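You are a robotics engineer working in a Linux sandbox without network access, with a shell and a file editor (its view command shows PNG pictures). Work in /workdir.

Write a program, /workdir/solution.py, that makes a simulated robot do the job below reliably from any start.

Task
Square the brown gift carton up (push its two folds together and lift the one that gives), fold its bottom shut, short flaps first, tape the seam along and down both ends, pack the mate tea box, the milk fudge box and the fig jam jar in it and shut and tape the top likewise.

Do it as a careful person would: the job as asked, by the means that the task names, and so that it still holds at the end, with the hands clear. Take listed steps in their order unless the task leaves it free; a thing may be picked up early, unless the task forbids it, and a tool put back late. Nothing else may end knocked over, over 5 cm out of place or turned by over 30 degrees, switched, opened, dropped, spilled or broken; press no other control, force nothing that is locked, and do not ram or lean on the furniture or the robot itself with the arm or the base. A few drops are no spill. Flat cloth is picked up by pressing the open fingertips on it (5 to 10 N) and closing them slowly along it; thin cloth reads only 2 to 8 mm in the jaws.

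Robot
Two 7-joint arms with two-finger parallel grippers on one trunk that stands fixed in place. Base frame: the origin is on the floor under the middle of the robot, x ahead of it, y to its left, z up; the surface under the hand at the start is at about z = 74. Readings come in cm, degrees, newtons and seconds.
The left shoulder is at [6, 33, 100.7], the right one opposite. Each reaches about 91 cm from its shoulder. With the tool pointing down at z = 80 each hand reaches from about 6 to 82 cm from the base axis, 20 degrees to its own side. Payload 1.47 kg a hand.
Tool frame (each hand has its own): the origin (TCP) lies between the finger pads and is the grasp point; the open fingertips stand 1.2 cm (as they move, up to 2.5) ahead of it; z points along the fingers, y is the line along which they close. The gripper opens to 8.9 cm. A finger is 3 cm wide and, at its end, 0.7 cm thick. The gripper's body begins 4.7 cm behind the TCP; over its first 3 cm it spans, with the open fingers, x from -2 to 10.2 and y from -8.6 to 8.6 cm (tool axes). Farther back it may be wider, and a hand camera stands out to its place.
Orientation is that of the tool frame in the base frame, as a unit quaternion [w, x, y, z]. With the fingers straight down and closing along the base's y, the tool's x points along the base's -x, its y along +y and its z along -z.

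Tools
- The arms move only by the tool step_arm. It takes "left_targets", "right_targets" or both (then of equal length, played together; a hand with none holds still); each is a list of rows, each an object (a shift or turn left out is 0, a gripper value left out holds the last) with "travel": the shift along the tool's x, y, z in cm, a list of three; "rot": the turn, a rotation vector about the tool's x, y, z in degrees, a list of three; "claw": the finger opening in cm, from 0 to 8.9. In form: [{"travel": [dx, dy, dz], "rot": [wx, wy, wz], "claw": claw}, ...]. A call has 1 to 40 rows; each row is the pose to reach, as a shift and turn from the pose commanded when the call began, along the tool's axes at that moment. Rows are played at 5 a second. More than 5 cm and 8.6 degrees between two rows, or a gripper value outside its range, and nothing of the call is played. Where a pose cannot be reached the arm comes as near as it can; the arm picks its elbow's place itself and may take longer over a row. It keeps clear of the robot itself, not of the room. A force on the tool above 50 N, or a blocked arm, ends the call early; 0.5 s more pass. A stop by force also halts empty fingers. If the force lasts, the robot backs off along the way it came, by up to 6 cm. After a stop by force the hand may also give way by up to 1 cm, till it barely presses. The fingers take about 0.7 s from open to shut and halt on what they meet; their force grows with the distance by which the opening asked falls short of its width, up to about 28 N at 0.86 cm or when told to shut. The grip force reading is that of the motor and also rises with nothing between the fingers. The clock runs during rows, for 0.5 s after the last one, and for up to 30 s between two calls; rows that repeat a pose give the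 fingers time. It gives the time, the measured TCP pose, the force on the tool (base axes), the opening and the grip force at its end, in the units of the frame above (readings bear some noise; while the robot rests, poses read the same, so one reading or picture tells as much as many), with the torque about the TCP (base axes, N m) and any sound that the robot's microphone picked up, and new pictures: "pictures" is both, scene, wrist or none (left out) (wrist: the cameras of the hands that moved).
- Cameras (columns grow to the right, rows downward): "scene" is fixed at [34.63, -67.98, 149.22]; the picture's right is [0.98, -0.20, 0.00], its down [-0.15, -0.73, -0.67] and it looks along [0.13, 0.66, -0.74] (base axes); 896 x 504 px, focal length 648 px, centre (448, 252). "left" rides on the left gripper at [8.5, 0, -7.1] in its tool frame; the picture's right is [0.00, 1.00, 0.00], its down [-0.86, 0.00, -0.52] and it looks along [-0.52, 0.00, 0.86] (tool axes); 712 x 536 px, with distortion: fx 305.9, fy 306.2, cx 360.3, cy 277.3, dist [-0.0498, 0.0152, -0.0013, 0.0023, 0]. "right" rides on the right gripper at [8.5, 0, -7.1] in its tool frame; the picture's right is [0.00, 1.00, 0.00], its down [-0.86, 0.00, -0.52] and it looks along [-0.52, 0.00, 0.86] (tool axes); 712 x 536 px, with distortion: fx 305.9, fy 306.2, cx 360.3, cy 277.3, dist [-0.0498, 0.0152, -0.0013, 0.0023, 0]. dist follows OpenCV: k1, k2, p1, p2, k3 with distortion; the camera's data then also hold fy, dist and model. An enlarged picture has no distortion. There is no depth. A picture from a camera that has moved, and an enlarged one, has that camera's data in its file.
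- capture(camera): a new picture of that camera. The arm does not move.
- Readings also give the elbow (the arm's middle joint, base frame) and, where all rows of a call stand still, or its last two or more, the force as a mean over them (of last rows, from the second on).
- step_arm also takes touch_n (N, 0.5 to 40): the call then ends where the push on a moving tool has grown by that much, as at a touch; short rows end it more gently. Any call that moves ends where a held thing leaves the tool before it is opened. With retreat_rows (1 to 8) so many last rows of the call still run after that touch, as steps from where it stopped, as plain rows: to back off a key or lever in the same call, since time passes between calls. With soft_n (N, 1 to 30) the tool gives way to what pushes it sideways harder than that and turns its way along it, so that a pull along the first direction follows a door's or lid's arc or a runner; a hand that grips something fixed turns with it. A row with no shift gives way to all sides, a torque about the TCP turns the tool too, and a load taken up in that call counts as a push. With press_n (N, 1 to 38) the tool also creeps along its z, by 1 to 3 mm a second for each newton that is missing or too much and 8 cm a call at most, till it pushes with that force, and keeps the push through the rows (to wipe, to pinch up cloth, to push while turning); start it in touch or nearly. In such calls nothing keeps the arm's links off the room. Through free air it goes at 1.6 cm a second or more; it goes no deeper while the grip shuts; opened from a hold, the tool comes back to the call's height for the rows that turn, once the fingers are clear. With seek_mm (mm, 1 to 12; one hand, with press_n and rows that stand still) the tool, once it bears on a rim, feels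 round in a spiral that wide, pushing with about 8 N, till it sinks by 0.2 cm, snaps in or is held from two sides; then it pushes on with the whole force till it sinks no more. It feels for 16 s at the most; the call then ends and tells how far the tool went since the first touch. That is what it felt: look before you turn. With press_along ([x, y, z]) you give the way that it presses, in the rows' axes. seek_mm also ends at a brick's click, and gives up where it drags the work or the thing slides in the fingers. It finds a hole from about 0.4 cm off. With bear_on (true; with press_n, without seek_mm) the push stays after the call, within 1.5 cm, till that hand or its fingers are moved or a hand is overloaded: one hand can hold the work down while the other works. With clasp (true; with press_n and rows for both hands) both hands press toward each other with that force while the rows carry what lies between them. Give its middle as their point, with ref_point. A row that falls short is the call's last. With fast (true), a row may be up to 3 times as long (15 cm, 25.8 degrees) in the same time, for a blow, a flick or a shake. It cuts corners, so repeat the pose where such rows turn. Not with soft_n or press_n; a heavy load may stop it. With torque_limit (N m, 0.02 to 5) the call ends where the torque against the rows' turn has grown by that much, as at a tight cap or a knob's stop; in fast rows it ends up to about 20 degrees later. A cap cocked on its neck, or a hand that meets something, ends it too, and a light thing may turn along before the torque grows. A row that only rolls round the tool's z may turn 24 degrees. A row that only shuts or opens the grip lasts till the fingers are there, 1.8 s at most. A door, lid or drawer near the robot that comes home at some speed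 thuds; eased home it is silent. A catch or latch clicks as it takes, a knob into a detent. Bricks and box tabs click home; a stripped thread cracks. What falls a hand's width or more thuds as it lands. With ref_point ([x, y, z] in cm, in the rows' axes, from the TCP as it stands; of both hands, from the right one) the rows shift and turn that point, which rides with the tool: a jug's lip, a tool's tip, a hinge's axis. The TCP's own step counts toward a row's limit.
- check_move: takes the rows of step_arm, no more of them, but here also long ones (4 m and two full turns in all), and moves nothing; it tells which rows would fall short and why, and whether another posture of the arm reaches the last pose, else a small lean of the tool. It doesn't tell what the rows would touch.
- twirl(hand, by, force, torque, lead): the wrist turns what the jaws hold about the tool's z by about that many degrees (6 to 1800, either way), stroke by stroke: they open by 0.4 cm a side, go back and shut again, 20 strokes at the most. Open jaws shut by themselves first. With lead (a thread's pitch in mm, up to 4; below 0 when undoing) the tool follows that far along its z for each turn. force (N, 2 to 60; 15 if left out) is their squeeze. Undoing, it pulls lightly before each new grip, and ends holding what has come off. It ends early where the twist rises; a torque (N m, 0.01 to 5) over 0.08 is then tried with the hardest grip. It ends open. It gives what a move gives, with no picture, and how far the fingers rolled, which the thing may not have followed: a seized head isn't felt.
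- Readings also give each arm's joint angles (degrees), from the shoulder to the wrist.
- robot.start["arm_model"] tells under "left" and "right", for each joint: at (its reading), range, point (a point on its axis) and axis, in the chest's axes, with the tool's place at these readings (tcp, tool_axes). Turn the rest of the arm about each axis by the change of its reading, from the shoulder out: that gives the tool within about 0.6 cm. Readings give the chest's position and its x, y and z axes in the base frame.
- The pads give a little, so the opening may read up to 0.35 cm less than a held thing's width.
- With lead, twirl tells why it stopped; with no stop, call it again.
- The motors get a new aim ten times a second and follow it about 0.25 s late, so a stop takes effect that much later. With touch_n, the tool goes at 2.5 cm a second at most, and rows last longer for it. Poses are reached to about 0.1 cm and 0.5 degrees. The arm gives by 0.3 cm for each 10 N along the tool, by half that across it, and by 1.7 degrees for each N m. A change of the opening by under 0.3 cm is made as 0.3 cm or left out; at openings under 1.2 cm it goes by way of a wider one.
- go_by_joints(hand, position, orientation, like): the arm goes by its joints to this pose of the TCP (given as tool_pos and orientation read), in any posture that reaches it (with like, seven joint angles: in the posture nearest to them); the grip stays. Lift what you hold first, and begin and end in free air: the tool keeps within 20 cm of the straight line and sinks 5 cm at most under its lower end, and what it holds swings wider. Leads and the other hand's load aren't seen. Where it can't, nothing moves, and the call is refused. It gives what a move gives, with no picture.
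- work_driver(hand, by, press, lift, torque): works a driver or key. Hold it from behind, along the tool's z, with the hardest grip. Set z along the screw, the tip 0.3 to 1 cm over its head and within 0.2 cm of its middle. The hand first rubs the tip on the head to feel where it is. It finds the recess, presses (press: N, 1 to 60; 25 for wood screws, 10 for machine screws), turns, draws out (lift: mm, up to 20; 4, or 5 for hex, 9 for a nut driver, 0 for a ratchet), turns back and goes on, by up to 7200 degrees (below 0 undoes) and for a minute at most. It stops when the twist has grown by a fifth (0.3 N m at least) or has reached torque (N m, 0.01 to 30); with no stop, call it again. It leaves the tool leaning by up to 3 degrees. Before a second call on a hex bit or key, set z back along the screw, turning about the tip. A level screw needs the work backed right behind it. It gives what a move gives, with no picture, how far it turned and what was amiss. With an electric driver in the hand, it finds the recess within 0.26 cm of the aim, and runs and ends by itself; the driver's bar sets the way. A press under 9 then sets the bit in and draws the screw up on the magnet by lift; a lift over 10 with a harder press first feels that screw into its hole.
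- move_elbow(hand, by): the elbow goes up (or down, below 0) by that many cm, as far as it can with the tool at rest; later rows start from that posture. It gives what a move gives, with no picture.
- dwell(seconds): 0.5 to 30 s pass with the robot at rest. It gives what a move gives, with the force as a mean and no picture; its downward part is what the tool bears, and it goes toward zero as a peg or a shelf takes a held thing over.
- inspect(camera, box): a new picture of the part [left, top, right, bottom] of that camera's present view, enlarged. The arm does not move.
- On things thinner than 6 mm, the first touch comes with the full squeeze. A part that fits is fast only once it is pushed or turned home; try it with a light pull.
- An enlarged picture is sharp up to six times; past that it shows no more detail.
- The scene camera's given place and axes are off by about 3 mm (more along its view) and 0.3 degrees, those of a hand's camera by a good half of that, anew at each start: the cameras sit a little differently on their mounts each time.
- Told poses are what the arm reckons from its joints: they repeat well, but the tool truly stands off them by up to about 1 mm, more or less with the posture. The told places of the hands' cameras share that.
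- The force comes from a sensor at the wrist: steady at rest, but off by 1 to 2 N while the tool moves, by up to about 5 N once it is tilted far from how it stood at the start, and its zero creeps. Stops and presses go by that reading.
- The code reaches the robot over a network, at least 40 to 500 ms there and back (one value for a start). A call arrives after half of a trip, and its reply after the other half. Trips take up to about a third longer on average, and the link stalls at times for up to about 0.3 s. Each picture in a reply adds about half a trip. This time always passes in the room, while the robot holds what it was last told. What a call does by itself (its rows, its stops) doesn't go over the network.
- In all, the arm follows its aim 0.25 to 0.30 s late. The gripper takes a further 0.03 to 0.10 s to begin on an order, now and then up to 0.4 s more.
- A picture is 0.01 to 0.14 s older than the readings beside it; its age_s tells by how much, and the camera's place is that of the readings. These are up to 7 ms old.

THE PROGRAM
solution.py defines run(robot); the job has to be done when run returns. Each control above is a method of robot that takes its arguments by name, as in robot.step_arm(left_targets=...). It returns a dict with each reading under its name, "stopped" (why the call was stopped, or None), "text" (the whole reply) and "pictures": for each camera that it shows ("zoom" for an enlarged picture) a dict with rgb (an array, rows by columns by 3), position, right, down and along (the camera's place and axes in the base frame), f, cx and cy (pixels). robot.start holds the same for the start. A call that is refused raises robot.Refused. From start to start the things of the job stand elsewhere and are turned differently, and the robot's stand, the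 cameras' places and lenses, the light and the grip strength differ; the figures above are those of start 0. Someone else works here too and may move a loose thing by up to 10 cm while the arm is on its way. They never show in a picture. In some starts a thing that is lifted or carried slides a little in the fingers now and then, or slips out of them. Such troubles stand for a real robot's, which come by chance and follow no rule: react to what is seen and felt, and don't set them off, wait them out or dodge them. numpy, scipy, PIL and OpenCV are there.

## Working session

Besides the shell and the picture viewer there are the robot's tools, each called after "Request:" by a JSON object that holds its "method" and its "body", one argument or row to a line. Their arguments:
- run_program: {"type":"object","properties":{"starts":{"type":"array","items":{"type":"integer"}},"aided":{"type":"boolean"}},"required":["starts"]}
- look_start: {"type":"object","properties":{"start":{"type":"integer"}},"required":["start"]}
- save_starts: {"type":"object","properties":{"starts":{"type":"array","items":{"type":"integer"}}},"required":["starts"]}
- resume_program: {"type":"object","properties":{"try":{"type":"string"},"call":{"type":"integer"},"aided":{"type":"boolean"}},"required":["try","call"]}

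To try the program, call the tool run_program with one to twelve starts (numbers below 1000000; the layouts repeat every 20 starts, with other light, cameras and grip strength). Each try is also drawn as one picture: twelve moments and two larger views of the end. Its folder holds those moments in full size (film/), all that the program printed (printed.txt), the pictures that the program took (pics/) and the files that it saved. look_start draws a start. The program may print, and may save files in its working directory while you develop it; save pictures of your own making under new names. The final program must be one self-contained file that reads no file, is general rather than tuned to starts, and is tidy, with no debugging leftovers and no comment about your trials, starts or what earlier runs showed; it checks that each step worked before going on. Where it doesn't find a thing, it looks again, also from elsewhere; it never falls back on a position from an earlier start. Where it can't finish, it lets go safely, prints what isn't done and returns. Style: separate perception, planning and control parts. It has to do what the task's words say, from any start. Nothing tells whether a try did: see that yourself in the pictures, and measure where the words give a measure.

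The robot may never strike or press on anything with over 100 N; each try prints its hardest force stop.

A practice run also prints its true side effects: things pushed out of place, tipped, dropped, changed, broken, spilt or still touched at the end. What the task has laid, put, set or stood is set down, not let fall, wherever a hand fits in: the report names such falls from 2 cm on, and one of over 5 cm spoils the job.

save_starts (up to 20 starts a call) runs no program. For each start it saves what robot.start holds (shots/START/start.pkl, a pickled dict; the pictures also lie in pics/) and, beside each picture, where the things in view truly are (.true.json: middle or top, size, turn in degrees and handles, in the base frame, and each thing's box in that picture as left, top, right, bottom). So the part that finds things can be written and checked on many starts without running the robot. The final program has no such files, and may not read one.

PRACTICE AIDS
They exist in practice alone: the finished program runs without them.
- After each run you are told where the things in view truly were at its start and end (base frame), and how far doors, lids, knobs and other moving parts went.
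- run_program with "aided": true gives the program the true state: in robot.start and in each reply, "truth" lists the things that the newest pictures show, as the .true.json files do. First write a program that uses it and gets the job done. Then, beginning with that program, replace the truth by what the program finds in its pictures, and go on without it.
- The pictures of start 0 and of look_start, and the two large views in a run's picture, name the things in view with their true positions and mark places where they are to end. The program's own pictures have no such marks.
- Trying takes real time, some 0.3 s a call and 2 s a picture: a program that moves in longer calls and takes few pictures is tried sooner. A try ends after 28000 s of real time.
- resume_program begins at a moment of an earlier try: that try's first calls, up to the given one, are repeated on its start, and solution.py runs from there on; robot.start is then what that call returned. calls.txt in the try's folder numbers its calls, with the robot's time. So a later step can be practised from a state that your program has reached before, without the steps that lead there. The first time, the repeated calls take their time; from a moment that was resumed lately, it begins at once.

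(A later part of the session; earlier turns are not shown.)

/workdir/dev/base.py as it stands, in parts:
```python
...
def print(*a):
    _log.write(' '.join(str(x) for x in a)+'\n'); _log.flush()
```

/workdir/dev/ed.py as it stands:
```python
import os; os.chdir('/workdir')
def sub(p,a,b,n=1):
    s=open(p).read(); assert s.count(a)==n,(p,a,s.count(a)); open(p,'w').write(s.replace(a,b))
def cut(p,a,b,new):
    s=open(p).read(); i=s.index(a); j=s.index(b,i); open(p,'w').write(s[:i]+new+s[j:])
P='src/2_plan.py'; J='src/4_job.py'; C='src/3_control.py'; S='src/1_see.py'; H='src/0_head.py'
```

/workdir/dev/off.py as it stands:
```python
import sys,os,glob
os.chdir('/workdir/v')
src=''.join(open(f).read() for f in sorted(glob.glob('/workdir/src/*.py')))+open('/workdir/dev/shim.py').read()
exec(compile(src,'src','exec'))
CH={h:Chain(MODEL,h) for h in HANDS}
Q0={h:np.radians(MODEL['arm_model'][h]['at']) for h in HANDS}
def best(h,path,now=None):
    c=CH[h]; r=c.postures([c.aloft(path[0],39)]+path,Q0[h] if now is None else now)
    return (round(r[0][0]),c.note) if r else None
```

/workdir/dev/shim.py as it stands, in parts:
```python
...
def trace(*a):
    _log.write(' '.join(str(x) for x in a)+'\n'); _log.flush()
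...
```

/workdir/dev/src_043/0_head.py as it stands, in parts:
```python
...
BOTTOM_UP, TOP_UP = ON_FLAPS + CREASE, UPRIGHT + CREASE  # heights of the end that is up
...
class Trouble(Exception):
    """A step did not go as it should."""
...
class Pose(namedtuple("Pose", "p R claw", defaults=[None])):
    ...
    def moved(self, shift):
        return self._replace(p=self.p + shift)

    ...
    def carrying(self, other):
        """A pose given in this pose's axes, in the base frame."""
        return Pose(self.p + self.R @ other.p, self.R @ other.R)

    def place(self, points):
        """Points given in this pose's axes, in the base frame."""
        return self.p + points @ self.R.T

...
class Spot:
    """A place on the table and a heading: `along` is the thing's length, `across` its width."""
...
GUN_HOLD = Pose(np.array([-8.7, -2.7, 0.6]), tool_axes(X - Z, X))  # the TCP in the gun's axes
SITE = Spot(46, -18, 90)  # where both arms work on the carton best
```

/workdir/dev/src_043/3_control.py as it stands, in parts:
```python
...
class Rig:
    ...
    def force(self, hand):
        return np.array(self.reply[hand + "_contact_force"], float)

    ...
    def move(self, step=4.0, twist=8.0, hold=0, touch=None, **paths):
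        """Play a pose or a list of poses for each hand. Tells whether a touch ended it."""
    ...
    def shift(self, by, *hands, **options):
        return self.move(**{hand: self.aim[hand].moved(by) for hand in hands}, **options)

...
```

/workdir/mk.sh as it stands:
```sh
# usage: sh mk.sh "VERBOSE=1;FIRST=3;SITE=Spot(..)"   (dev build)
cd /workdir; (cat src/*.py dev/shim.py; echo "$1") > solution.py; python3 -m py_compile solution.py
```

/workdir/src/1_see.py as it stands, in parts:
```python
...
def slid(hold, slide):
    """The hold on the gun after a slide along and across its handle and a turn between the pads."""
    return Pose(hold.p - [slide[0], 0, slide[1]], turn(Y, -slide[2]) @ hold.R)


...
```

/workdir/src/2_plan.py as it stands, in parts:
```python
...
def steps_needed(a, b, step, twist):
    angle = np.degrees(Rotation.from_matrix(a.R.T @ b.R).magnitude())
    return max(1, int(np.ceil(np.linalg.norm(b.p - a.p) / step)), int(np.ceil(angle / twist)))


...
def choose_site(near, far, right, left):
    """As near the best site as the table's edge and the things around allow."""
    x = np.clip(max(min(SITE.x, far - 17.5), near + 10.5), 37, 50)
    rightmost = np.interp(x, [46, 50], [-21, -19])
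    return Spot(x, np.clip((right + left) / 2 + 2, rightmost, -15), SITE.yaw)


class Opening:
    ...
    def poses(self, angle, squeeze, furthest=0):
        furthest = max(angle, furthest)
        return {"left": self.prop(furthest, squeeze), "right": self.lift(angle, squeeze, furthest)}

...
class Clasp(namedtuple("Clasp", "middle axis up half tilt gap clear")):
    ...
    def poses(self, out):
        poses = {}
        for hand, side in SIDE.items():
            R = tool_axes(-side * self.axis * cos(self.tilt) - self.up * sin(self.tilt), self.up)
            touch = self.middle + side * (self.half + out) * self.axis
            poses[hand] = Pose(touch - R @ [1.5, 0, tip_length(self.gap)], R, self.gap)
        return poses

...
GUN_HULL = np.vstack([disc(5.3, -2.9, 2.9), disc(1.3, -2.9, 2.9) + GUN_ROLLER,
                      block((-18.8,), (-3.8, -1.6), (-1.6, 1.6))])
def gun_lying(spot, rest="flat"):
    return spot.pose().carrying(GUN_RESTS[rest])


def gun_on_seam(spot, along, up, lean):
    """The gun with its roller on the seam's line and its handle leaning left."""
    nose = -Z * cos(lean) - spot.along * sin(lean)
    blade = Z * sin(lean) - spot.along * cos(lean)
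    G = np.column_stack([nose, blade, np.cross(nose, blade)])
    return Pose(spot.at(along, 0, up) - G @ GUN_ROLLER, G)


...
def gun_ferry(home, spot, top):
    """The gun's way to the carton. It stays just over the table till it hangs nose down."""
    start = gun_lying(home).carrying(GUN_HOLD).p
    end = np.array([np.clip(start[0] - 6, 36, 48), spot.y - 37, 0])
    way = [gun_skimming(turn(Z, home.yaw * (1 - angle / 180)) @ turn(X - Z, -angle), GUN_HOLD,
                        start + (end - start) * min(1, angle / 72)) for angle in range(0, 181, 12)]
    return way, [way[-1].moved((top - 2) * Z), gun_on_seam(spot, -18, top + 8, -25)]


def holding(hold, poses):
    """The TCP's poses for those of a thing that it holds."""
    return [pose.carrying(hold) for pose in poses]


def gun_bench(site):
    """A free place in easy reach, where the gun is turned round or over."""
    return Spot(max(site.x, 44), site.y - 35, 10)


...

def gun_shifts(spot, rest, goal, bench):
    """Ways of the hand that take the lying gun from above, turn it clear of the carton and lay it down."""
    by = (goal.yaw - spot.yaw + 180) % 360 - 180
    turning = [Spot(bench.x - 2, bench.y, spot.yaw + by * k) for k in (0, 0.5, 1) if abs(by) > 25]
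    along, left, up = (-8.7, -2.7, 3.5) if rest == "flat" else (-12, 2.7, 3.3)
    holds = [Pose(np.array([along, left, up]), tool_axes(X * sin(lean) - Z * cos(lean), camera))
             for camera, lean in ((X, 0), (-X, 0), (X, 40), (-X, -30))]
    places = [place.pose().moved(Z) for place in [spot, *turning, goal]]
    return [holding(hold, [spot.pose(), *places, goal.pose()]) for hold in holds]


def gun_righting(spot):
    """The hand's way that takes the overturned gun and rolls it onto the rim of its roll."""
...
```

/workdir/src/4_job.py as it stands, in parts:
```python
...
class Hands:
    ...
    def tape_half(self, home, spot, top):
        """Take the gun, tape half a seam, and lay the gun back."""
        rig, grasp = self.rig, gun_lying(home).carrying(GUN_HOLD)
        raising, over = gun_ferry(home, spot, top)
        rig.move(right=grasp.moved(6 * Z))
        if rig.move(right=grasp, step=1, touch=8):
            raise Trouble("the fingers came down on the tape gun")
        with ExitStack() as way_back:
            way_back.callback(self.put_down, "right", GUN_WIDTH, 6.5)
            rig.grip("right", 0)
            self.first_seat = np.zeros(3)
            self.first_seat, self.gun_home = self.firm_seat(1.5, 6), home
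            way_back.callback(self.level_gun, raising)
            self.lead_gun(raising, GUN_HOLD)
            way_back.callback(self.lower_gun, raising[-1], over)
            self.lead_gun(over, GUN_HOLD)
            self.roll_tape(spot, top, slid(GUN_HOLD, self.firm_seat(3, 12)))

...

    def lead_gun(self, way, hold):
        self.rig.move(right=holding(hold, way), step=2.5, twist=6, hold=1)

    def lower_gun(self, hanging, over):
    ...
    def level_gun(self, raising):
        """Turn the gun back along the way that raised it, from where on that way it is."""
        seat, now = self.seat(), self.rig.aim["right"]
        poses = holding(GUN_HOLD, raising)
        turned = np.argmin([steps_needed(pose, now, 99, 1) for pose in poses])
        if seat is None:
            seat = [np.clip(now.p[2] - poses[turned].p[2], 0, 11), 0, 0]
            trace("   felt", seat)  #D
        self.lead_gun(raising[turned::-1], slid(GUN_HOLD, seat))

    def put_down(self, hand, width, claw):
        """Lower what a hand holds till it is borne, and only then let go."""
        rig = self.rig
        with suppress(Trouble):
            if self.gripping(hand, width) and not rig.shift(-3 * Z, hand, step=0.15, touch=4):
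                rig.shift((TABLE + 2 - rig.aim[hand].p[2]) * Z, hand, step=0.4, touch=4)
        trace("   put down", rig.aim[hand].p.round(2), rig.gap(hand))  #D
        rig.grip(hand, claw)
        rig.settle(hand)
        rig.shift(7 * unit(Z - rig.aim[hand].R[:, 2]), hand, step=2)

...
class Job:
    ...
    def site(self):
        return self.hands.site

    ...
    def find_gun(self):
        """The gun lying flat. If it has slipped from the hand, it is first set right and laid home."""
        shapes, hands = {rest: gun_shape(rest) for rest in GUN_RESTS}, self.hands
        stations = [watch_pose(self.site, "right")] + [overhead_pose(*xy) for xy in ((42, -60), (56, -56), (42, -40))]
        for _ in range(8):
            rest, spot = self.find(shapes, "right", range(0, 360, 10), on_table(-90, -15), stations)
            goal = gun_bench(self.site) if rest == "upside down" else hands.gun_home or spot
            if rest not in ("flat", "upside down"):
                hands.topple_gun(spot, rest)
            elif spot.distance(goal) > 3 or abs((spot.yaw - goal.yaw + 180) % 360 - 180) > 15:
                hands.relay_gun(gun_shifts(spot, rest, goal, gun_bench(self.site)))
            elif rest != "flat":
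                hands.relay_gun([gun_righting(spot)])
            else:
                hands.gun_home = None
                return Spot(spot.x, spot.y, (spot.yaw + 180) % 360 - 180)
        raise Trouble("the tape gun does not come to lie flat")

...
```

Request:
{"method": "run_program", "body": {
  "starts": [37,1,7,10],
  "aided": true
}}

```text
start 37: the program ran to its end; ended at 876 s after 418 calls; force stops 0; side effects: gift tape gun was dropped, not set down; picture: runs/044_start37/film.png
truly, at the start (base frame, cm): brown gift carton middle [44.8, -14.8, 74.2], turned -86.0 degrees; mate tea box middle [35.4, 15.7, 76.0], turned 104.0 degrees; brown gift carton inside top [40.3, -15.1, 82.8], turned -86.0 degrees; milk fudge box middle [61.4, 15.6, 75.5], turned 8.0 degrees; fig jam jar middle [48.7, 6.6, 77.0], turned -147.0 degrees; brown gift carton left wall middle [44.5, -11.3, 74.9], turned to 2.0 degrees (shut 90.0, open 0.0); brown gift carton left top flap middle [53.5, -10.6, 74.9], turned to 0.0 degrees (shut 90.0, open 0.0); brown gift carton back bottom flap middle [36.7, -32.4, 75.2], turned to 0.0 degrees (shut 90.0, open 0.0); brown gift carton back wall middle [46.0, -31.7, 75.2], turned to 178.0 degrees (shut 90.0, open 0.0); brown gift carton left bottom flap middle [35.5, -11.9, 74.9], turned to 0.0 degrees (shut 90.0, open 0.0); brown gift carton right bottom flap middle [37.3, -35.9, 74.5], turned to -0.0 degrees (shut 90.0, open 0.0); brown gift carton front bottom flap middle [35.4, -15.5, 74.2], turned to 0.0 degrees (shut 90.0, open 0.0); brown gift carton right wall middle [46.3, -35.2, 74.5], turned to 2.0 degrees (shut 90.0, open 0.0); brown gift carton front top flap middle [54.1, -14.1, 74.2],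 turned to 0.0 degrees (shut 90.0, open 0.0); brown gift carton back top flap middle [55.4, -31.0, 75.2], turned to 0.0 degrees (shut 90.0, open 0.0); brown gift carton right top flap middle [55.3, -34.6, 74.5], turned to -0.0 degrees (shut 90.0, open 0.0)
truly, at the end (base frame, cm): brown gift carton middle [48.6, -4.7, 74.2], turned -94.0 degrees; mate tea box middle [35.4, 15.7, 76.0], turned 104.0 degrees; brown gift carton inside top [44.1, -4.4, 82.8], turned -94.0 degrees; milk fudge box middle [61.4, 15.6, 75.5], turned 8.0 degrees; fig jam jar middle [49.5, 9.9, 77.0], turned -147.0 degrees; red tape gun middle [47.2, -53.6, 76.9], turned 15.0 degrees; brown gift carton left bottom flap middle [39.9, -0.6, 74.9], turned to 0.1 degrees (shut 90.0, open 0.0); brown gift carton left wall middle [48.8, -1.2, 74.9], turned to 2.0 degrees (shut 90.0, open 0.0); brown gift carton front bottom flap middle [39.2, -4.1, 74.2], turned to 0.0 degrees (shut 90.0, open 0.0)
truly, parts that move: brown gift carton left wall turns from 90 (shut) to 0 (open) degrees: 2 at the start, 2 to 2 on the way, 2 at the end; brown gift carton left top flap turns from 90 (shut) to 0 (open) degrees: 0 at the start, 0 to 0 on the way, 0 at the end; brown gift carton back bottom flap turns from 90 (shut) to 0 (open) degrees: 0 at the start, 0 to 0.2 on the way, 0.2 at the end; brown gift carton back wall turns from 90 (shut) to 0 (open) degrees: 178 at the start, 178 to 178 on the way, 178 at the end; brown gift carton left bottom flap turns from 90 (shut) to 0 (open) degrees: 0 at the start, 0 to 0.1 on the way, 0.1 at the end; brown gift carton right bottom flap turns from 90 (shut) to 0 (open) degrees: -0 at the start, -0 to -0 on the way, 0 at the end; brown gift carton front bottom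 flap turns from 90 (shut) to 0 (open) degrees: 0 at the start, 0 to 0 on the way, 0 at the end; brown gift carton right wall turns from 90 (shut) to 0 (open) degrees: 2 at the start, 2 to 2 on the way, 2 at the end

start 1: the program ran to its end; ended at 186 s after 102 calls; force stops 0; side effects: gift tape gun on the floor; picture: runs/044_start1/film.png
truly, at the start (base frame, cm): brown gift carton middle [54.4, -16.8, 74.2], turned -72.0 degrees; mate tea box middle [60.3, 11.2, 76.0], turned 132.0 degrees; brown gift carton inside top [50.1, -18.2, 82.8], turned -72.0 degrees; milk fudge box middle [46.7, 13.6, 75.5], turned -18.0 degrees; fig jam jar middle [70.1, -3.4, 77.0], turned -109.0 degrees; brown gift carton back bottom flap middle [50.6, -35.9, 75.2], turned to 0.0 degrees (shut 90.0, open 0.0); brown gift carton back wall middle [59.6, -33.0, 75.2], turned to 178.0 degrees (shut 90.0, open 0.0); brown gift carton right bottom flap middle [52.1, -39.1, 74.5], turned to -0.0 degrees (shut 90.0, open 0.0); brown gift carton right wall middle [60.6, -36.4, 74.5], turned to 2.0 degrees (shut 90.0, open 0.0); brown gift carton back top flap middle [68.5, -30.1, 75.2], turned to 0.0 degrees (shut 90.0, open 0.0); brown gift carton right top flap middle [69.2, -33.6, 74.5], turned to -0.0 degrees (shut 90.0, open 0.0); brown gift carton front bottom flap middle [45.4, -19.7, 74.2], turned to 0.0 degrees (shut 90.0, open 0.0); brown gift carton left wall middle [53.3, -13.5, 74.9], turned to 2.0 degrees (shut 90.0, open 0.0); brown gift carton left bottom flap middle [44.7, -16.2, 74.9], turned to 0.0 degrees (shut 90.0, open 0.0); brown gift carton left top flap middle [61.8, -10.7, 74.9], turned to 0.0 degrees (shut 90.0, open 0.0);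 brown gift carton front top flap middle [63.3, -13.9, 74.2], turned to 0.0 degrees (shut 90.0, open 0.0)
truly, at the end (base frame, cm): brown gift carton middle [55.2, -16.4, 74.2], turned -76.0 degrees; mate tea box middle [60.3, 11.2, 76.0], turned 132.0 degrees; brown gift carton inside top [50.9, -17.4, 82.8], turned -76.0 degrees; milk fudge box middle [46.7, 13.6, 75.5], turned -18.0 degrees; fig jam jar middle [70.1, -3.4, 77.0], turned -109.0 degrees; brown gift carton back bottom flap middle [50.2, -35.1, 75.1], turned to 0.4 degrees (shut 90.0, open 0.0); brown gift carton right bottom flap middle [51.4, -38.4, 74.5], turned to -0.0 degrees (shut 90.0, open 0.0)
truly, parts that move: brown gift carton back bottom flap turns from 90 (shut) to 0 (open) degrees: 0 at the start, 0 to 0.4 on the way, 0.4 at the end; brown gift carton back wall turns from 90 (shut) to 0 (open) degrees: 178 at the start, 178 to 178 on the way, 178 at the end; brown gift carton right bottom flap turns from 90 (shut) to 0 (open) degrees: -0 at the start, -0 to -0 on the way, -0 at the end; brown gift carton right wall turns from 90 (shut) to 0 (open) degrees: 2 at the start, 2 to 2 on the way, 2 at the end; brown gift carton back top flap turns from 90 (shut) to 0 (open) degrees: 0 at the start, 0 to 0 on the way, -0 at the end; brown gift carton right top flap turns from 90 (shut) to 0 (open) degrees: -0 at the start, -0 to 0.1 on the way, 0.1 at the end; brown gift carton front bottom flap turns from 90 (shut) to 0 (open) degrees: 0 at the start, 0 to 0.7 on the way, 0.7 at the end; brown gift carton left wall turns from 90 (shut) to 0 (open) degrees: 2 at the start, 2 to 2 on the way, 2 at the end

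start 7: the program ran to its end; ended at 156 s after 102 calls; force stops 0; side effects: gift tape gun on the floor; picture: runs/044_start7/film.png
truly, at the start (base frame, cm): brown gift carton middle [57.0, -12.6, 74.2], turned -86.0 degrees; mate tea box middle [71.8, 16.6, 76.0], turned -176.0 degrees; brown gift carton inside top [52.5, -12.8, 82.8], turned -86.0 degrees; milk fudge box middle [72.4, 8.0, 75.5], turned 5.0 degrees; fig jam jar middle [61.0, 7.3, 77.0], turned -173.0 degrees; brown gift carton left bottom flap middle [47.8, -9.6, 74.9], turned to 0.0 degrees (shut 90.0, open 0.0); brown gift carton front bottom flap middle [47.6, -13.2, 74.2], turned to 0.0 degrees (shut 90.0, open 0.0); brown gift carton left wall middle [56.8, -9.1, 74.9], turned to 2.0 degrees (shut 90.0, open 0.0); brown gift carton back bottom flap middle [48.7, -30.1, 75.2], turned to 0.0 degrees (shut 90.0, open 0.0); brown gift carton left top flap middle [65.7, -8.5, 74.9], turned to 0.0 degrees (shut 90.0, open 0.0); brown gift carton right bottom flap middle [49.3, -33.6, 74.5], turned to -0.0 degrees (shut 90.0, open 0.0); brown gift carton back wall middle [58.1, -29.5, 75.2], turned to 178.0 degrees (shut 90.0, open 0.0); brown gift carton front top flap middle [66.4, -12.0, 74.2], turned to 0.0 degrees (shut 90.0, open 0.0)
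truly, at the end (base frame, cm): brown gift carton middle [56.2, -11.4, 74.2], turned -82.0 degrees; mate tea box middle [71.8, 16.6, 76.0], turned -176.0 degrees; brown gift carton inside top [51.8, -12.1, 82.8], turned -82.0 degrees; milk fudge box middle [72.4, 8.0, 75.5], turned 5.0 degrees; fig jam jar middle [61.0, 7.3, 77.0], turned -173.0 degrees; brown gift carton back bottom flap middle [49.3, -29.6, 75.1], turned to 0.4 degrees (shut 90.0, open 0.0); brown gift carton right bottom flap middle [50.2, -33.0, 74.5], turned to 0.0 degrees (shut 90.0, open 0.0)
truly, parts that move: brown gift carton left bottom flap turns from 90 (shut) to 0 (open) degrees: 0 at the start, 0 to 0 on the way, 0 at the end; brown gift carton front bottom flap turns from 90 (shut) to 0 (open) degrees: 0 at the start, 0 to 0.3 on the way, 0.3 at the end; brown gift carton left wall turns from 90 (shut) to 0 (open) degrees: 2 at the start, 2 to 2 on the way, 2 at the end; brown gift carton back bottom flap turns from 90 (shut) to 0 (open) degrees: 0 at the start, 0 to 0.4 on the way, 0.4 at the end; brown gift carton left top flap turns from 90 (shut) to 0 (open) degrees: 0 at the start, 0 to 0 on the way, 0 at the end; brown gift carton right bottom flap turns from 90 (shut) to 0 (open) degrees: -0 at the start, -0 to -0 on the way, 0 at the end; brown gift carton back wall turns from 90 (shut) to 0 (open) degrees: 178 at the start, 178 to 178 on the way, 178 at the end; brown gift carton front top flap turns from 90 (shut) to 0 (open) degrees: 0 at the start, 0 to 0 on the way, 0 at the end

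start 10: the program ran to its end; ended at 891 s after 418 calls; force stops 2, the hardest at 62 N; side effects: gift tape gun was dropped, not set down; picture: runs/044_start10/film.png
truly, at the start (base frame, cm): brown gift carton middle [33.4, -11.5, 74.2], turned -92.0 degrees; mate tea box middle [37.0, 13.2, 76.0], turned 146.0 degrees; brown gift carton inside top [28.9, -11.4, 82.8], turned -92.0 degrees; milk fudge box middle [50.6, 14.7, 75.5], turned 85.0 degrees; fig jam jar middle [25.1, 9.2, 77.0], turned -97.0 degrees; brown gift carton back top flap middle [42.0, -28.9, 75.2], turned to 0.0 degrees (shut 90.0, open 0.0); brown gift carton front top flap middle [42.7, -11.9, 74.2], turned to 0.0 degrees (shut 90.0, open 0.0); brown gift carton left top flap middle [42.5, -8.4, 74.9], turned to 0.0 degrees (shut 90.0, open 0.0); leaflet middle [66.1, -16.9, 87.3], turned -84.0 degrees; brown gift carton back wall middle [32.7, -28.5, 75.2], turned to 178.0 degrees (shut 90.0, open 0.0); brown gift carton left wall middle [33.5, -8.0, 74.9], turned to 2.0 degrees (shut 90.0, open 0.0); brown gift carton right top flap middle [41.5, -32.4, 74.5], turned to -0.0 degrees (shut 90.0, open 0.0); brown gift carton right wall middle [32.5, -32.0, 74.5], turned to 2.0 degrees (shut 90.0, open 0.0); brown gift carton back bottom flap middle [23.3, -28.1, 75.2], turned to 0.0 degrees (shut 90.0, open 0.0); brown gift carton front bottom flap middle [24.0, -11.2, 74.2], turned to 0.0 degrees (shut 90.0, open 0.0); brown gift carton left bottom flap middle [24.5, -7.7, 74.9], turned to 0.0 degrees (shut 90.0, open 0.0)
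truly, at the end (base frame, cm): brown gift carton middle [30.3, -5.4, 74.2], turned -79.0 degrees; mate tea box middle [36.9, 13.6, 76.0], turned 148.0 degrees; brown gift carton inside top [25.9, -6.3, 82.8], turned -79.0 degrees; milk fudge box middle [50.6, 14.7, 75.5], turned 85.0 degrees; fig jam jar middle [25.1, 9.2, 77.0], turned -97.0 degrees; red tape gun middle [43.7, -53.4, 76.9], turned 15.0 degrees; brown gift carton left top flap middle [38.4, -0.2, 74.9], turned to 0.1 degrees (shut 90.0, open 0.0); brown gift carton left wall middle [29.6, -1.9, 74.9], turned to 2.0 degrees (shut 90.0, open 0.0); brown gift carton front top flap middle [39.5, -3.5, 74.2], turned to 0.2 degrees (shut 90.0, open 0.0)
truly, parts that move: brown gift carton back top flap turns from 90 (shut) to 0 (open) degrees: 0 at the start, 0 to 0.4 on the way, 0.4 at the end; brown gift carton front top flap turns from 90 (shut) to 0 (open) degrees: 0 at the start, 0 to 0.4 on the way, 0.2 at the end; brown gift carton left top flap turns from 90 (shut) to 0 (open) degrees: 0 at the start, -0.2 to 0.1 on the way, 0.1 at the end; brown gift carton back wall turns from 90 (shut) to 0 (open) degrees: 178 at the start, 178 to 178 on the way, 178 at the end; brown gift carton left wall turns from 90 (shut) to 0 (open) degrees: 2 at the start, 2 to 2 on the way, 2 at the end; brown gift carton right top flap turns from 90 (shut) to 0 (open) degrees: -0 at the start, -0.1 to 0.1 on the way, -0.1 at the end; brown gift carton right wall turns from 90 (shut) to 0 (open) degrees: 2 at the start, 2 to 2 on the way, 2 at the end; brown gift carton back bottom flap turns from 90 (shut) to 0 (open) degrees: 0 at the start, -0.5 to 0 on the way, -0.1 at the end
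```

```bash
cd /workdir; for d in runs/04[13]_start*; do s=${d##*start}; echo $((s%20)) $(grep -h " site" $d/log.txt | cut -c8-70) $(grep -h -m1 "tape gun flat" $d/log.txt | grep -o "(.*)"); done | sort -n; for s in 37 10 1 7; do echo "## $s"; grep -E "tape gun|TROUBLE|felt|check|short" runs/044_start$s/log.txt | grep -v "close tape\|^==" | sed -E 's/ +#[0-9]+ tape gun//; s/ err.*//; s/\.[0-9]+ / /g' | cut -c1-100 | tr '\n' ';' | sed 's/TROUBLE/\nTR/g'; echo; done
```

```text
0 (46.00 -15.00 90.0) (23.5, 72.0, -42.0, 13.5) (51.27 -46.84 10.9)
1 (49.50 -19.25 90.0) (39.0, 66.0, -59.0, 6.0) (66.44 -62.37 10.1)
1 (49.50 -21.00 90.0) (39.0, 82.0, -59.5, 7.5) (66.43 -61.89 10.2)
2 (46.00 -21.00 90.0) (19.0, 68.0, -52.5, 1.5) (46.14 -57.10 10.6)
3 (46.00 -21.00 90.0) (19.0, 64.0, -52.5, 6.0) (46.11 -57.05 10.4)
4 (46.00 -21.00 90.0) (24.0, 64.0, -52.0, 0.5) (51.25 -57.11 10.3)
5 (46.00 -21.00 90.0) (29.0, 78.0, -52.0, 5.0) (56.24 -57.06 10.3)
6 (46.00 -18.25 90.0) (34.0, 80.0, -47.5, 7.0) (61.24 -52.16 10.4)
7 (46.00 -15.00 90.0) (34.0, 76.0, -52.5, 25.0) (61.15 -57.18 9.9)
8 (46.00 -21.00 90.0) (29.5, 74.5, -52.5, 5.5) (56.70 -57.55 10.2)
9 (42.00 -16.50 90.0) (19.0, 59.5, -47.0, 10.0) (46.24 -51.95 10.5)
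10 (40.50 -17.00 90.0) (19.0, 58.0, -47.0, 9.0) (46.31 -52.17 10.4)
11 (46.00 -17.50 90.0) (29.0, 72.0, -48.0, 9.0) (55.95 -51.86 10.5)
12 (46.00 -21.00 90.0) (34.5, 81.0, -53.0, 4.0) (61.31 -56.98 10.3)
13 (45.50 -16.75 90.0) (19.0, 63.0, -47.5, 10.0) (46.25 -52.13 10.7)
14 (46.00 -15.00 90.0) (29.0, 69.5, -42.0, 13.0) (56.22 -47.20 10.4)
15 (46.00 -18.25 90.0) (29.5, 77.0, -47.0, 6.5) (56.32 -51.93 10.3)
16 (46.00 -20.25 90.0) (19.0, 64.5, -52.5, 8.0) (46.46 -57.21 10.4)
17 (46.00 -17.25 90.0) (24.0, 70.0, -47.0, 8.5) (51.65 -52.35 10.3)
18 (46.00 -20.75 90.0) (19.0, 64.0, -52.5, 7.0) (46.21 -57.02 10.3)
19 (46.00 -15.00 90.0) (19.5, 65.0, -42.5, 18.0) (46.39 -46.88 10.4)
19 (46.00 -15.00 90.0) (19.5, 66.0, -42.5, 14.0) (46.55 -47.01 10.4)
## 37
 flat (51 -52 10.5)  [0.88];   felt [0.0, 0, 0];
TR t80 DROPPED at [ 39. -53. 113.] z [ 0  0 -0.7]; flat (51 -60 53.6)  [0.84]; flat (51 -51 11.2)  [0.88];   felt [0.11999999999999034, 0, 0];
TR t176 DROPPED at [ 37. -54.  95.] z [ 0 -0.  -0.7]; flat (50 -55 31.3)  [0.88]; flat (51 -52 12.2)  [0.88];   felt [0.0, 0, 0];
TR t280 DROPPED at [ 40. -52. 114.] z [ 0  0 -0.7]; upside down (35 -65 115.0)  [0.77]; upside down (46 -52 10.3)  [0.76]; on its roll at 51 (43 -48 19.8)  [0.73]; flat (49 -58 68.5)  [0.84]; flat (50 -51 13.2)  [0.88];   felt [4.139999999999986, 0, 0];
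TR t479 DROPPED at [ 37. -54.  99.] z [ 0  0.  -0.7]; on its roller (39 -44 75.5)  [0.67]; on its roll at -21 (39 -43 76.6)  [0.78]; flat (51 -47 61.0)  [0.88]; flat (50 -51 14.1)  [0.88];   felt [0.0, 0, 0];
TR t608 DROPPED at [ 45. -46. 117.] z [ 0  0 -0.6]; upside down (38 -51 83.4)  [0.79]; upside down (46 -52 11.1)  [0.76]; on its roll at 51 (43 -47 24.3)  [0.73]; flat (49 -56 66.6)  [0.87]; flat (50 -51 14.9)  [0.88];   felt [11.0, 0, 0];
TR t796 DROPPED at [ 42. -49. 107.] z [ 0  0 -0.7]; on its roll at -21 (44 -52 112.1)  [0.71]; flat (56 -48 96.7)  [0.88]; flat (50 -51 15.7)  [0.88];
## 10
 flat (46 -52 10.3)  [0.88];   felt [0.0, 0, 0];
TR t86 DROPPED at [ 40. -41. 114.] z [ 0  0 -0.6]; on its roller (41 -45 98.9)  [0.54]; on its roll at -21 (41 -45 98.9)  [0.78]; flat (51 -44 92.8)  [0.88]; flat (46 -51 11.2)  [0.88];   felt [11.0, 0, 0];
TR t211 DROPPED at [ 40. -42. 107.] z [ 0  0 -0.7]; on its roller (38 -33 66.2)  [0.65]; on its roll at -21 (39 -33 66.0)  [0.75]; flat (47 -38 59.2)  [0.87]; flat (46 -52 11.8)  [0.88];   felt [0.0, 0, 0];
TR t348 a move was stopped: stopped in row 32 (right hand): the force on the tool passed its li; on its roll at -21 (39 -69 75.9)  [0.65]; on its roll at -21 (38 -70 76.3)  [0.63]; on its roll at -21 (39 -69 76.0)  [0.58]; flat (49 -73 47.0)  [0.88]; flat (46 -51 12.5)  [0.88];
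TR t507 DROPPED at [ 36. -54.  96.] z [ 0  0.  -0.7]; on its roll at 51 (38 -46 74.6)  [0.75]; flat (48 -46 123.0)  [0.85]; flat (46 -51 13.3)  [0.88];   felt [0.0, 0, 0];
TR t643 a move was stopped: stopped in row 31 (right hand): the force on the tool passed its li; upside down (35 -57 97.9)  [0.7]; upside down (43 -51 9.9)  [0.76]; on its roll at 51 (40 -47 24.8)  [0.72]; flat (47 -56 71.4)  [0.87]; flat (46 -51 14.4)  [0.88];   felt [0.07999999999998408, 0, 0];
TR t837 DROPPED at [ 36. -54.  95.] z [ 0  0.  -0.7]; flat (47 -54 34.9)  [0.88]; flat (46 -51 14.9)  [0.88];
## 1
 flat (66 -61 10.2)  [0.88];   felt [0.0, 0, 0];
TR t92 DROPPED at [ 49. -43. 114.] z [ 0  0 -0.6];
TR t139 the tape gun is not found;
TR the tape gun is not found;
## 7
 flat (61 -57 9.9)  [0.88];   felt [0.0, 0, 0];
TR t85 DROPPED at [ 45. -42. 115.] z [ 0  0 -0.6];
TR t121 the tape gun is not found;
TR the tape gun is not found;
```

```bash
cd /workdir; grep -B8 "a move was stopped" runs/044_start10/log.txt | cut -c1-250; awk '$2>318 && $2<350' runs/044_start10/calls.txt | tr '\n' ';'; python3 - <<'E'
exec(open('/workdir/dev/off.py').read())
r,o=gun_ferry(Spot(46.3,-52,11),Spot(40.5,-17,90),BOTTOM_UP)
p=holding(GUN_HOLD,r+o); n=0
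for a,b,g in zip(p,p[1:],(r+o)[1:]):
    n+=steps_needed(a,b,2.5,6); H=g.place(GUN_HULL); print(n,b.p.round(1),H[np.argmin(H[:,2])].round(1),H[:,0].min().round(),H[:,1].max().round())
E
```

```text
   #20 tape gun flat (46.46 -52.00 11.8)  [0.88] err 0.11 -0.15 0.8 tilt 0 z76.9
   #21 close tape gun (46.43 -51.86 12.1)  [0.86] err 0.08 -0.01 1.1 tilt 0 z76.9
   seat [-0.3  0.1 -0.1  0. ] 0.9
   seat [0. 0. 0. 0.] 0.0
   seat [0. 0. 0. 0.] 0.0
   seat [ 0.2  5.1 -8.5 -0.1] 0.32
   felt [0.0, 0, 0]
   put down [ 39.15 -57.    81.12] 3.69
TROUBLE t348 a move was stopped: stopped in row 32 (right hand): the force on the tool passed its limit at 62 N (the readings are from after the stop); the commanded pose is now the measured one
--
   #41 tape gun flat (46.88 -51.85 13.3)  [0.88] err 0.19 -0.21 0.3 tilt 0 z76.9
   #42 close tape gun (46.79 -51.70 13.6)  [0.86] err 0.10 -0.07 0.6 tilt 0 z76.9
   seat [ 0.1  0.2 -0.7  0. ] 0.9
   seat [0. 0. 0. 0.] 0.0
   seat [0. 0. 0. 0.] 0.0
   seat [24.6 -4.6 27.3  0. ] 0.79
   felt [0.0, 0, 0]
   put down [ 38.99 -56.21  82.03] 3.75
TROUBLE t643 a move was stopped: stopped in row 31 (right hand): the force on the tool passed its limit at 59 N (the readings are from after the stop); the commanded pose is now the measured one
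149 319.6 s step_arm;150 319.8 s capture;151 328.7 s step_arm;152 335.5 s step_arm;153 335.7 s capture;154 342.9 s step_arm;155 344.2 s step_arm;156 345.9 s step_arm;157 347.5 s step_arm;2 [ 37.9 -55.9  79.4] [ 44.6 -45.9  74.7] 28.0 -45.0
4 [ 37.5 -55.5  80.7] [ 43.  -45.5  74.7] 28.0 -44.0
6 [ 37.1 -55.2  82.1] [ 41.4 -45.4  74.7] 28.0 -43.0
8 [ 36.8 -54.8  83.4] [ 40.  -45.7  74.7] 28.0 -42.0
10 [ 36.4 -54.4  84.6] [ 40.2 -45.4  74.7] 29.0 -40.0
12 [ 36.  -54.   85.8] [ 38.8 -46.1  74.7] 29.0 -38.0
14 [ 36.  -54.   86.8] [ 38.1 -47.5  74.7] 30.0 -37.0
16 [ 36.  -54.   87.7] [ 37.5 -49.1  74.7] 31.0 -37.0
18 [ 36.  -54.   88.4] [ 38.3 -49.5  74.7] 31.0 -37.0
20 [ 36.  -54.   89.3] [ 44.5 -41.9  74.7] 31.0 -38.0
22 [ 36.  -54.   90.9] [ 43.  -43.2  74.7] 31.0 -39.0
24 [ 36.  -54.   92.4] [ 41.9 -44.4  74.7] 31.0 -41.0
26 [ 36.  -54.   93.7] [ 40.9 -46.4  74.7] 32.0 -44.0
28 [ 36.  -54.   94.6] [ 40.1 -48.2  74.7] 33.0 -46.0
30 [ 36.  -54.   95.3] [ 39.5 -50.7  74.7] 34.0 -49.0
37 [ 36. -54. 112.] [ 39.5 -50.7  91.4] 34.0 -49.0
42 [ 39.9 -46.1 116.7] [ 43.4 -34.9  99.4] 38.0 -34.0
```

```bash
cd /workdir; python3 - <<'E'
exec(open('/workdir/dev/ed.py').read())
sub(P,'''    end = np.array([np.clip(start[0] - 6, 36, 48), spot.y - 37, 0])''','''    end = np.array([np.clip(home.x - 5, 40, 60), spot.y - 37, 0])  # well away from the table's edge''')
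sub(P,'''def gun_bench(site):
    """A free place in easy reach, where the gun is turned round or over."""
    return Spot(max(site.x, 44), site.y - 35, 10)''','''def gun_bench(home, site):
    """A free place in easy reach, where the gun is turned round or over."""
    return Spot(np.clip(home.x - 5, 44, 55), site.y - 35, 10)''')
sub(P,"Spot(bench.x - 2, bench.y, spot.yaw + by * k)","Spot(min(bench.x, 50), bench.y, spot.yaw + by * k)")
sub(P,"x = np.clip(max(min(SITE.x, far - 17.5), near + 10.5), 37, 50)","x = np.clip(max(min(max(SITE.x, near + 14), far - 17.5), near + 10.5), 37, 49.5)")
sub(J,'''            goal = gun_bench(self.site) if rest == "upside down" else hands.gun_home or spot
''','''            home = hands.gun_home or spot
            bench = gun_bench(home, self.site)
            goal = bench if rest == "upside down" else home
''')
sub(J,"gun_shifts(spot, rest, goal, gun_bench(self.site))","gun_shifts(spot, rest, goal, bench)")
sub(J,'''            self.lead_gun(raising, GUN_HOLD)
''','''            if self.lead_gun(raising, GUN_HOLD, touch=10):
                raise Trouble("the tape gun scrapes the table")
''')
sub(J,'''    def lead_gun(self, way, hold):
        self.rig.move(right=holding(hold, way), step=2.5, twist=6, hold=1)
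''','''    def lead_gun(self, way, hold, touch=None):
        return self.rig.move(right=holding(hold, way), step=2.5, twist=6, hold=1, touch=touch)
''')
cut(J,'''        seat, now = self.seat(), self.rig.aim["right"]''','''    def put_down(''','''        poses = holding(GUN_HOLD, raising)
        for spare in (0, 1.5, 3, 4.5):
            seat, now = self.seat(), self.rig.aim["right"]
            turned = np.argmin([steps_needed(pose, now, 99, 1) for pose in poses])
            if seat is None:
                seat = [np.clip(now.p[2] - poses[turned].p[2], 0, 11), 0, 0]
                trace("   felt", seat)  #D
            way = [gun.moved(spare * Z) for gun in raising[turned::-1]]
            if not self.lead_gun(way, slid(GUN_HOLD, seat), touch=10):
                return
            trace("   scraped", turned, self.rig.force("right"))  #D
            self.rig.shift(1.5 * Z, "right")

''')
E
python3 - <<'E'
exec(open('/workdir/dev/off.py').read())
for home,spot in ((Spot(66.4,-62,10),Spot(49.5,-19.2,90)),(Spot(61,-57,10),Spot(48,-15,90)),(Spot(61,-52,10),Spot(48,-20,90)),(Spot(46,-52,10),Spot(40.5,-17,90)),(Spot(46,-47,10),Spot(46,-15,90)),(Spot(46,-57,10),Spot(46,-21,90))):
  for top in (BOTTOM_UP,TOP_UP):
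    grasp = gun_lying(home).carrying(GUN_HOLD)
    raising, over = gun_ferry(home, spot, top)
    work = [gun_on_seam(spot, along, top + up, lean) for along, up, lean in ((-16, -5, -25), (-12, 1, -25), (5, 1, 0))]
    there = raising[::3] + over
    print(home,spot,best('right',[grasp.moved(11*Z),grasp]+holding(GUN_HOLD, there + work + there[::-1])))
  print('   ',best('right',gun_righting(gun_bench(home,spot))))
E
```

```text
(66.40 -62.00 10.0) (49.50 -19.20 90.0) (-68, '[-29.  -9. -14.   0.   0.  -0. -13.   0.] dip0 [ 70. -78. -62. 107. -64.  68.  -5.] [  71. -100.  -98.  110.  -94.   41.  -13.]')
(66.40 -62.00 10.0) (49.50 -19.20 90.0) (-62, '[-24.  -9. -13.   0.   0.  -0. -13.   0.] dip0 [ 68. -74. -64. 108. -60.  64.  -7.] [  72.  -95. -102.  109.  -89.   36.  -13.]')
    (-32, '[-14.   0.  -2.   0.   0.  -0. -13.   0.] dip0 [-35. -35.  -9. 138.  43.  52. -73.] [-31.  27. -31. 120.  66. 101. -38.]')
(61.00 -57.00 10.0) (48.00 -15.00 90.0) (-63, '[-24.  -9. -13.   0.   0.  -0. -13.   0.] dip0 [ 65. -75. -62. 111. -60.  64.  -6.] [  62.  -90. -106.  125.  -96.   32.   -5.]')
(61.00 -57.00 10.0) (48.00 -15.00 90.0) (-56, '[-17.  -9. -13.   0.   0.  -0. -13.   0.] dip0 [ 65. -75. -62. 111. -60.  64.  -6.] [  61.  -92. -105.  125.  -97.   34.   -5.]')
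    (-40, '[-20.   0.  -1.  -2.   0.  -0. -13.   0.] dip0 [-40. -40.   0. 142.  47.  53. -71.] [-37.  20. -20. 128.  65.  92. -37.]')
(61.00 -52.00 10.0) (48.00 -20.00 90.0) (-71, '[-31.  -9. -15.   0.   0.  -0. -13.   0.] dip0 [ 69. -81. -57. 117. -68.  69.   4.] [  58. -102. -103.  131. -109.   43.    2.]')
(61.00 -52.00 10.0) (48.00 -20.00 90.0) (-67, '[-28.  -9. -14.   0.   0.  -0. -13.   0.] dip0 [ 67. -78. -58. 118. -65.  66.   3.] [  60.  -97. -104.  131. -107.   39.    4.]')
    (-31, '[-10.   0.  -3.  -2.   0.  -0. -13.   0.] dip0 [-27. -35. -15. 137.  39.  50. -71.] [-22.  32. -43. 118.  69. 107. -40.]')
(46.00 -52.00 10.0) (40.50 -17.00 90.0) (-80, '[-41.  -8. -12.   0.   0.  -0. -14.   0.] dip0 [ 34. -80. -49. 135. -44.  66. -11.] [  27.  -89. -111.  152.  -96.   36.  -17.]')
(46.00 -52.00 10.0) (40.50 -17.00 90.0) (-80, '[-40.  -8. -13.   0.   0.  -0. -14.   0.] dip0 [ 34. -80. -49. 135. -44.  66. -11.] [  25.  -95. -111.  152.  -98.   41.  -18.]')
    (-45, '[-26.   0.  -2.   0.   0.  -0. -13.   0.] dip0 [-66. -42.  -2. 140.  49.  75. -88.] [-65.  15.  -7. 134.  49.  94. -42.]')
(46.00 -47.00 10.0) (46.00 -15.00 90.0) (-82, '[-45.  -2.  -7. -11.  -2.  -0. -11.   0.] dip0 [  7. -57. -38. 142.  -8.  49. -34.] [  50.  -43. -116.  168.  -28.  -16.  -58.]')
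(46.00 -47.00 10.0) (46.00 -15.00 90.0) (-81, '[-45.  -3.  -7. -10.  -2.  -0. -11.   0.] dip0 [ 10. -59. -40. 142. -12.  50. -31.] [  50.  -43. -115.  168.  -23.  -16.  -62.]')
    (-49, '[-30.   0.  -2.   0.   0.  -0. -13.   0.] dip0 [-66. -42.  -0. 140.  50.  74. -88.] [-66.  12.  -5. 138.  49.  93. -42.]')
(46.00 -57.00 10.0) (46.00 -21.00 90.0) (-90, '[-45. -11. -17.   0.   0.  -0. -14.   0.] dip0 [ 42. -86. -51. 127. -52.  74. -12.] [  22. -111. -105.  145.  -97.   57.  -26.]')
(46.00 -57.00 10.0) (46.00 -21.00 90.0) (-93, '[-45. -14. -17.   0.   0.  -0. -14.   0.] dip0 [ 42. -86. -51. 127. -52.  74. -12.] [  21. -115. -105.  145.  -98.   61.  -26.]')
    (-39, '[-21.   0.  -2.   0.   0.  -0. -13.   0.] dip0 [-48. -44. -15. 141.  38.  68. -81.] [-35.  26. -41. 124.  54. 107. -48.]')
```

```bash
cd /workdir; sh mk.sh "VERBOSE=0;TMAX=3200"
```

```text
(no output)
```

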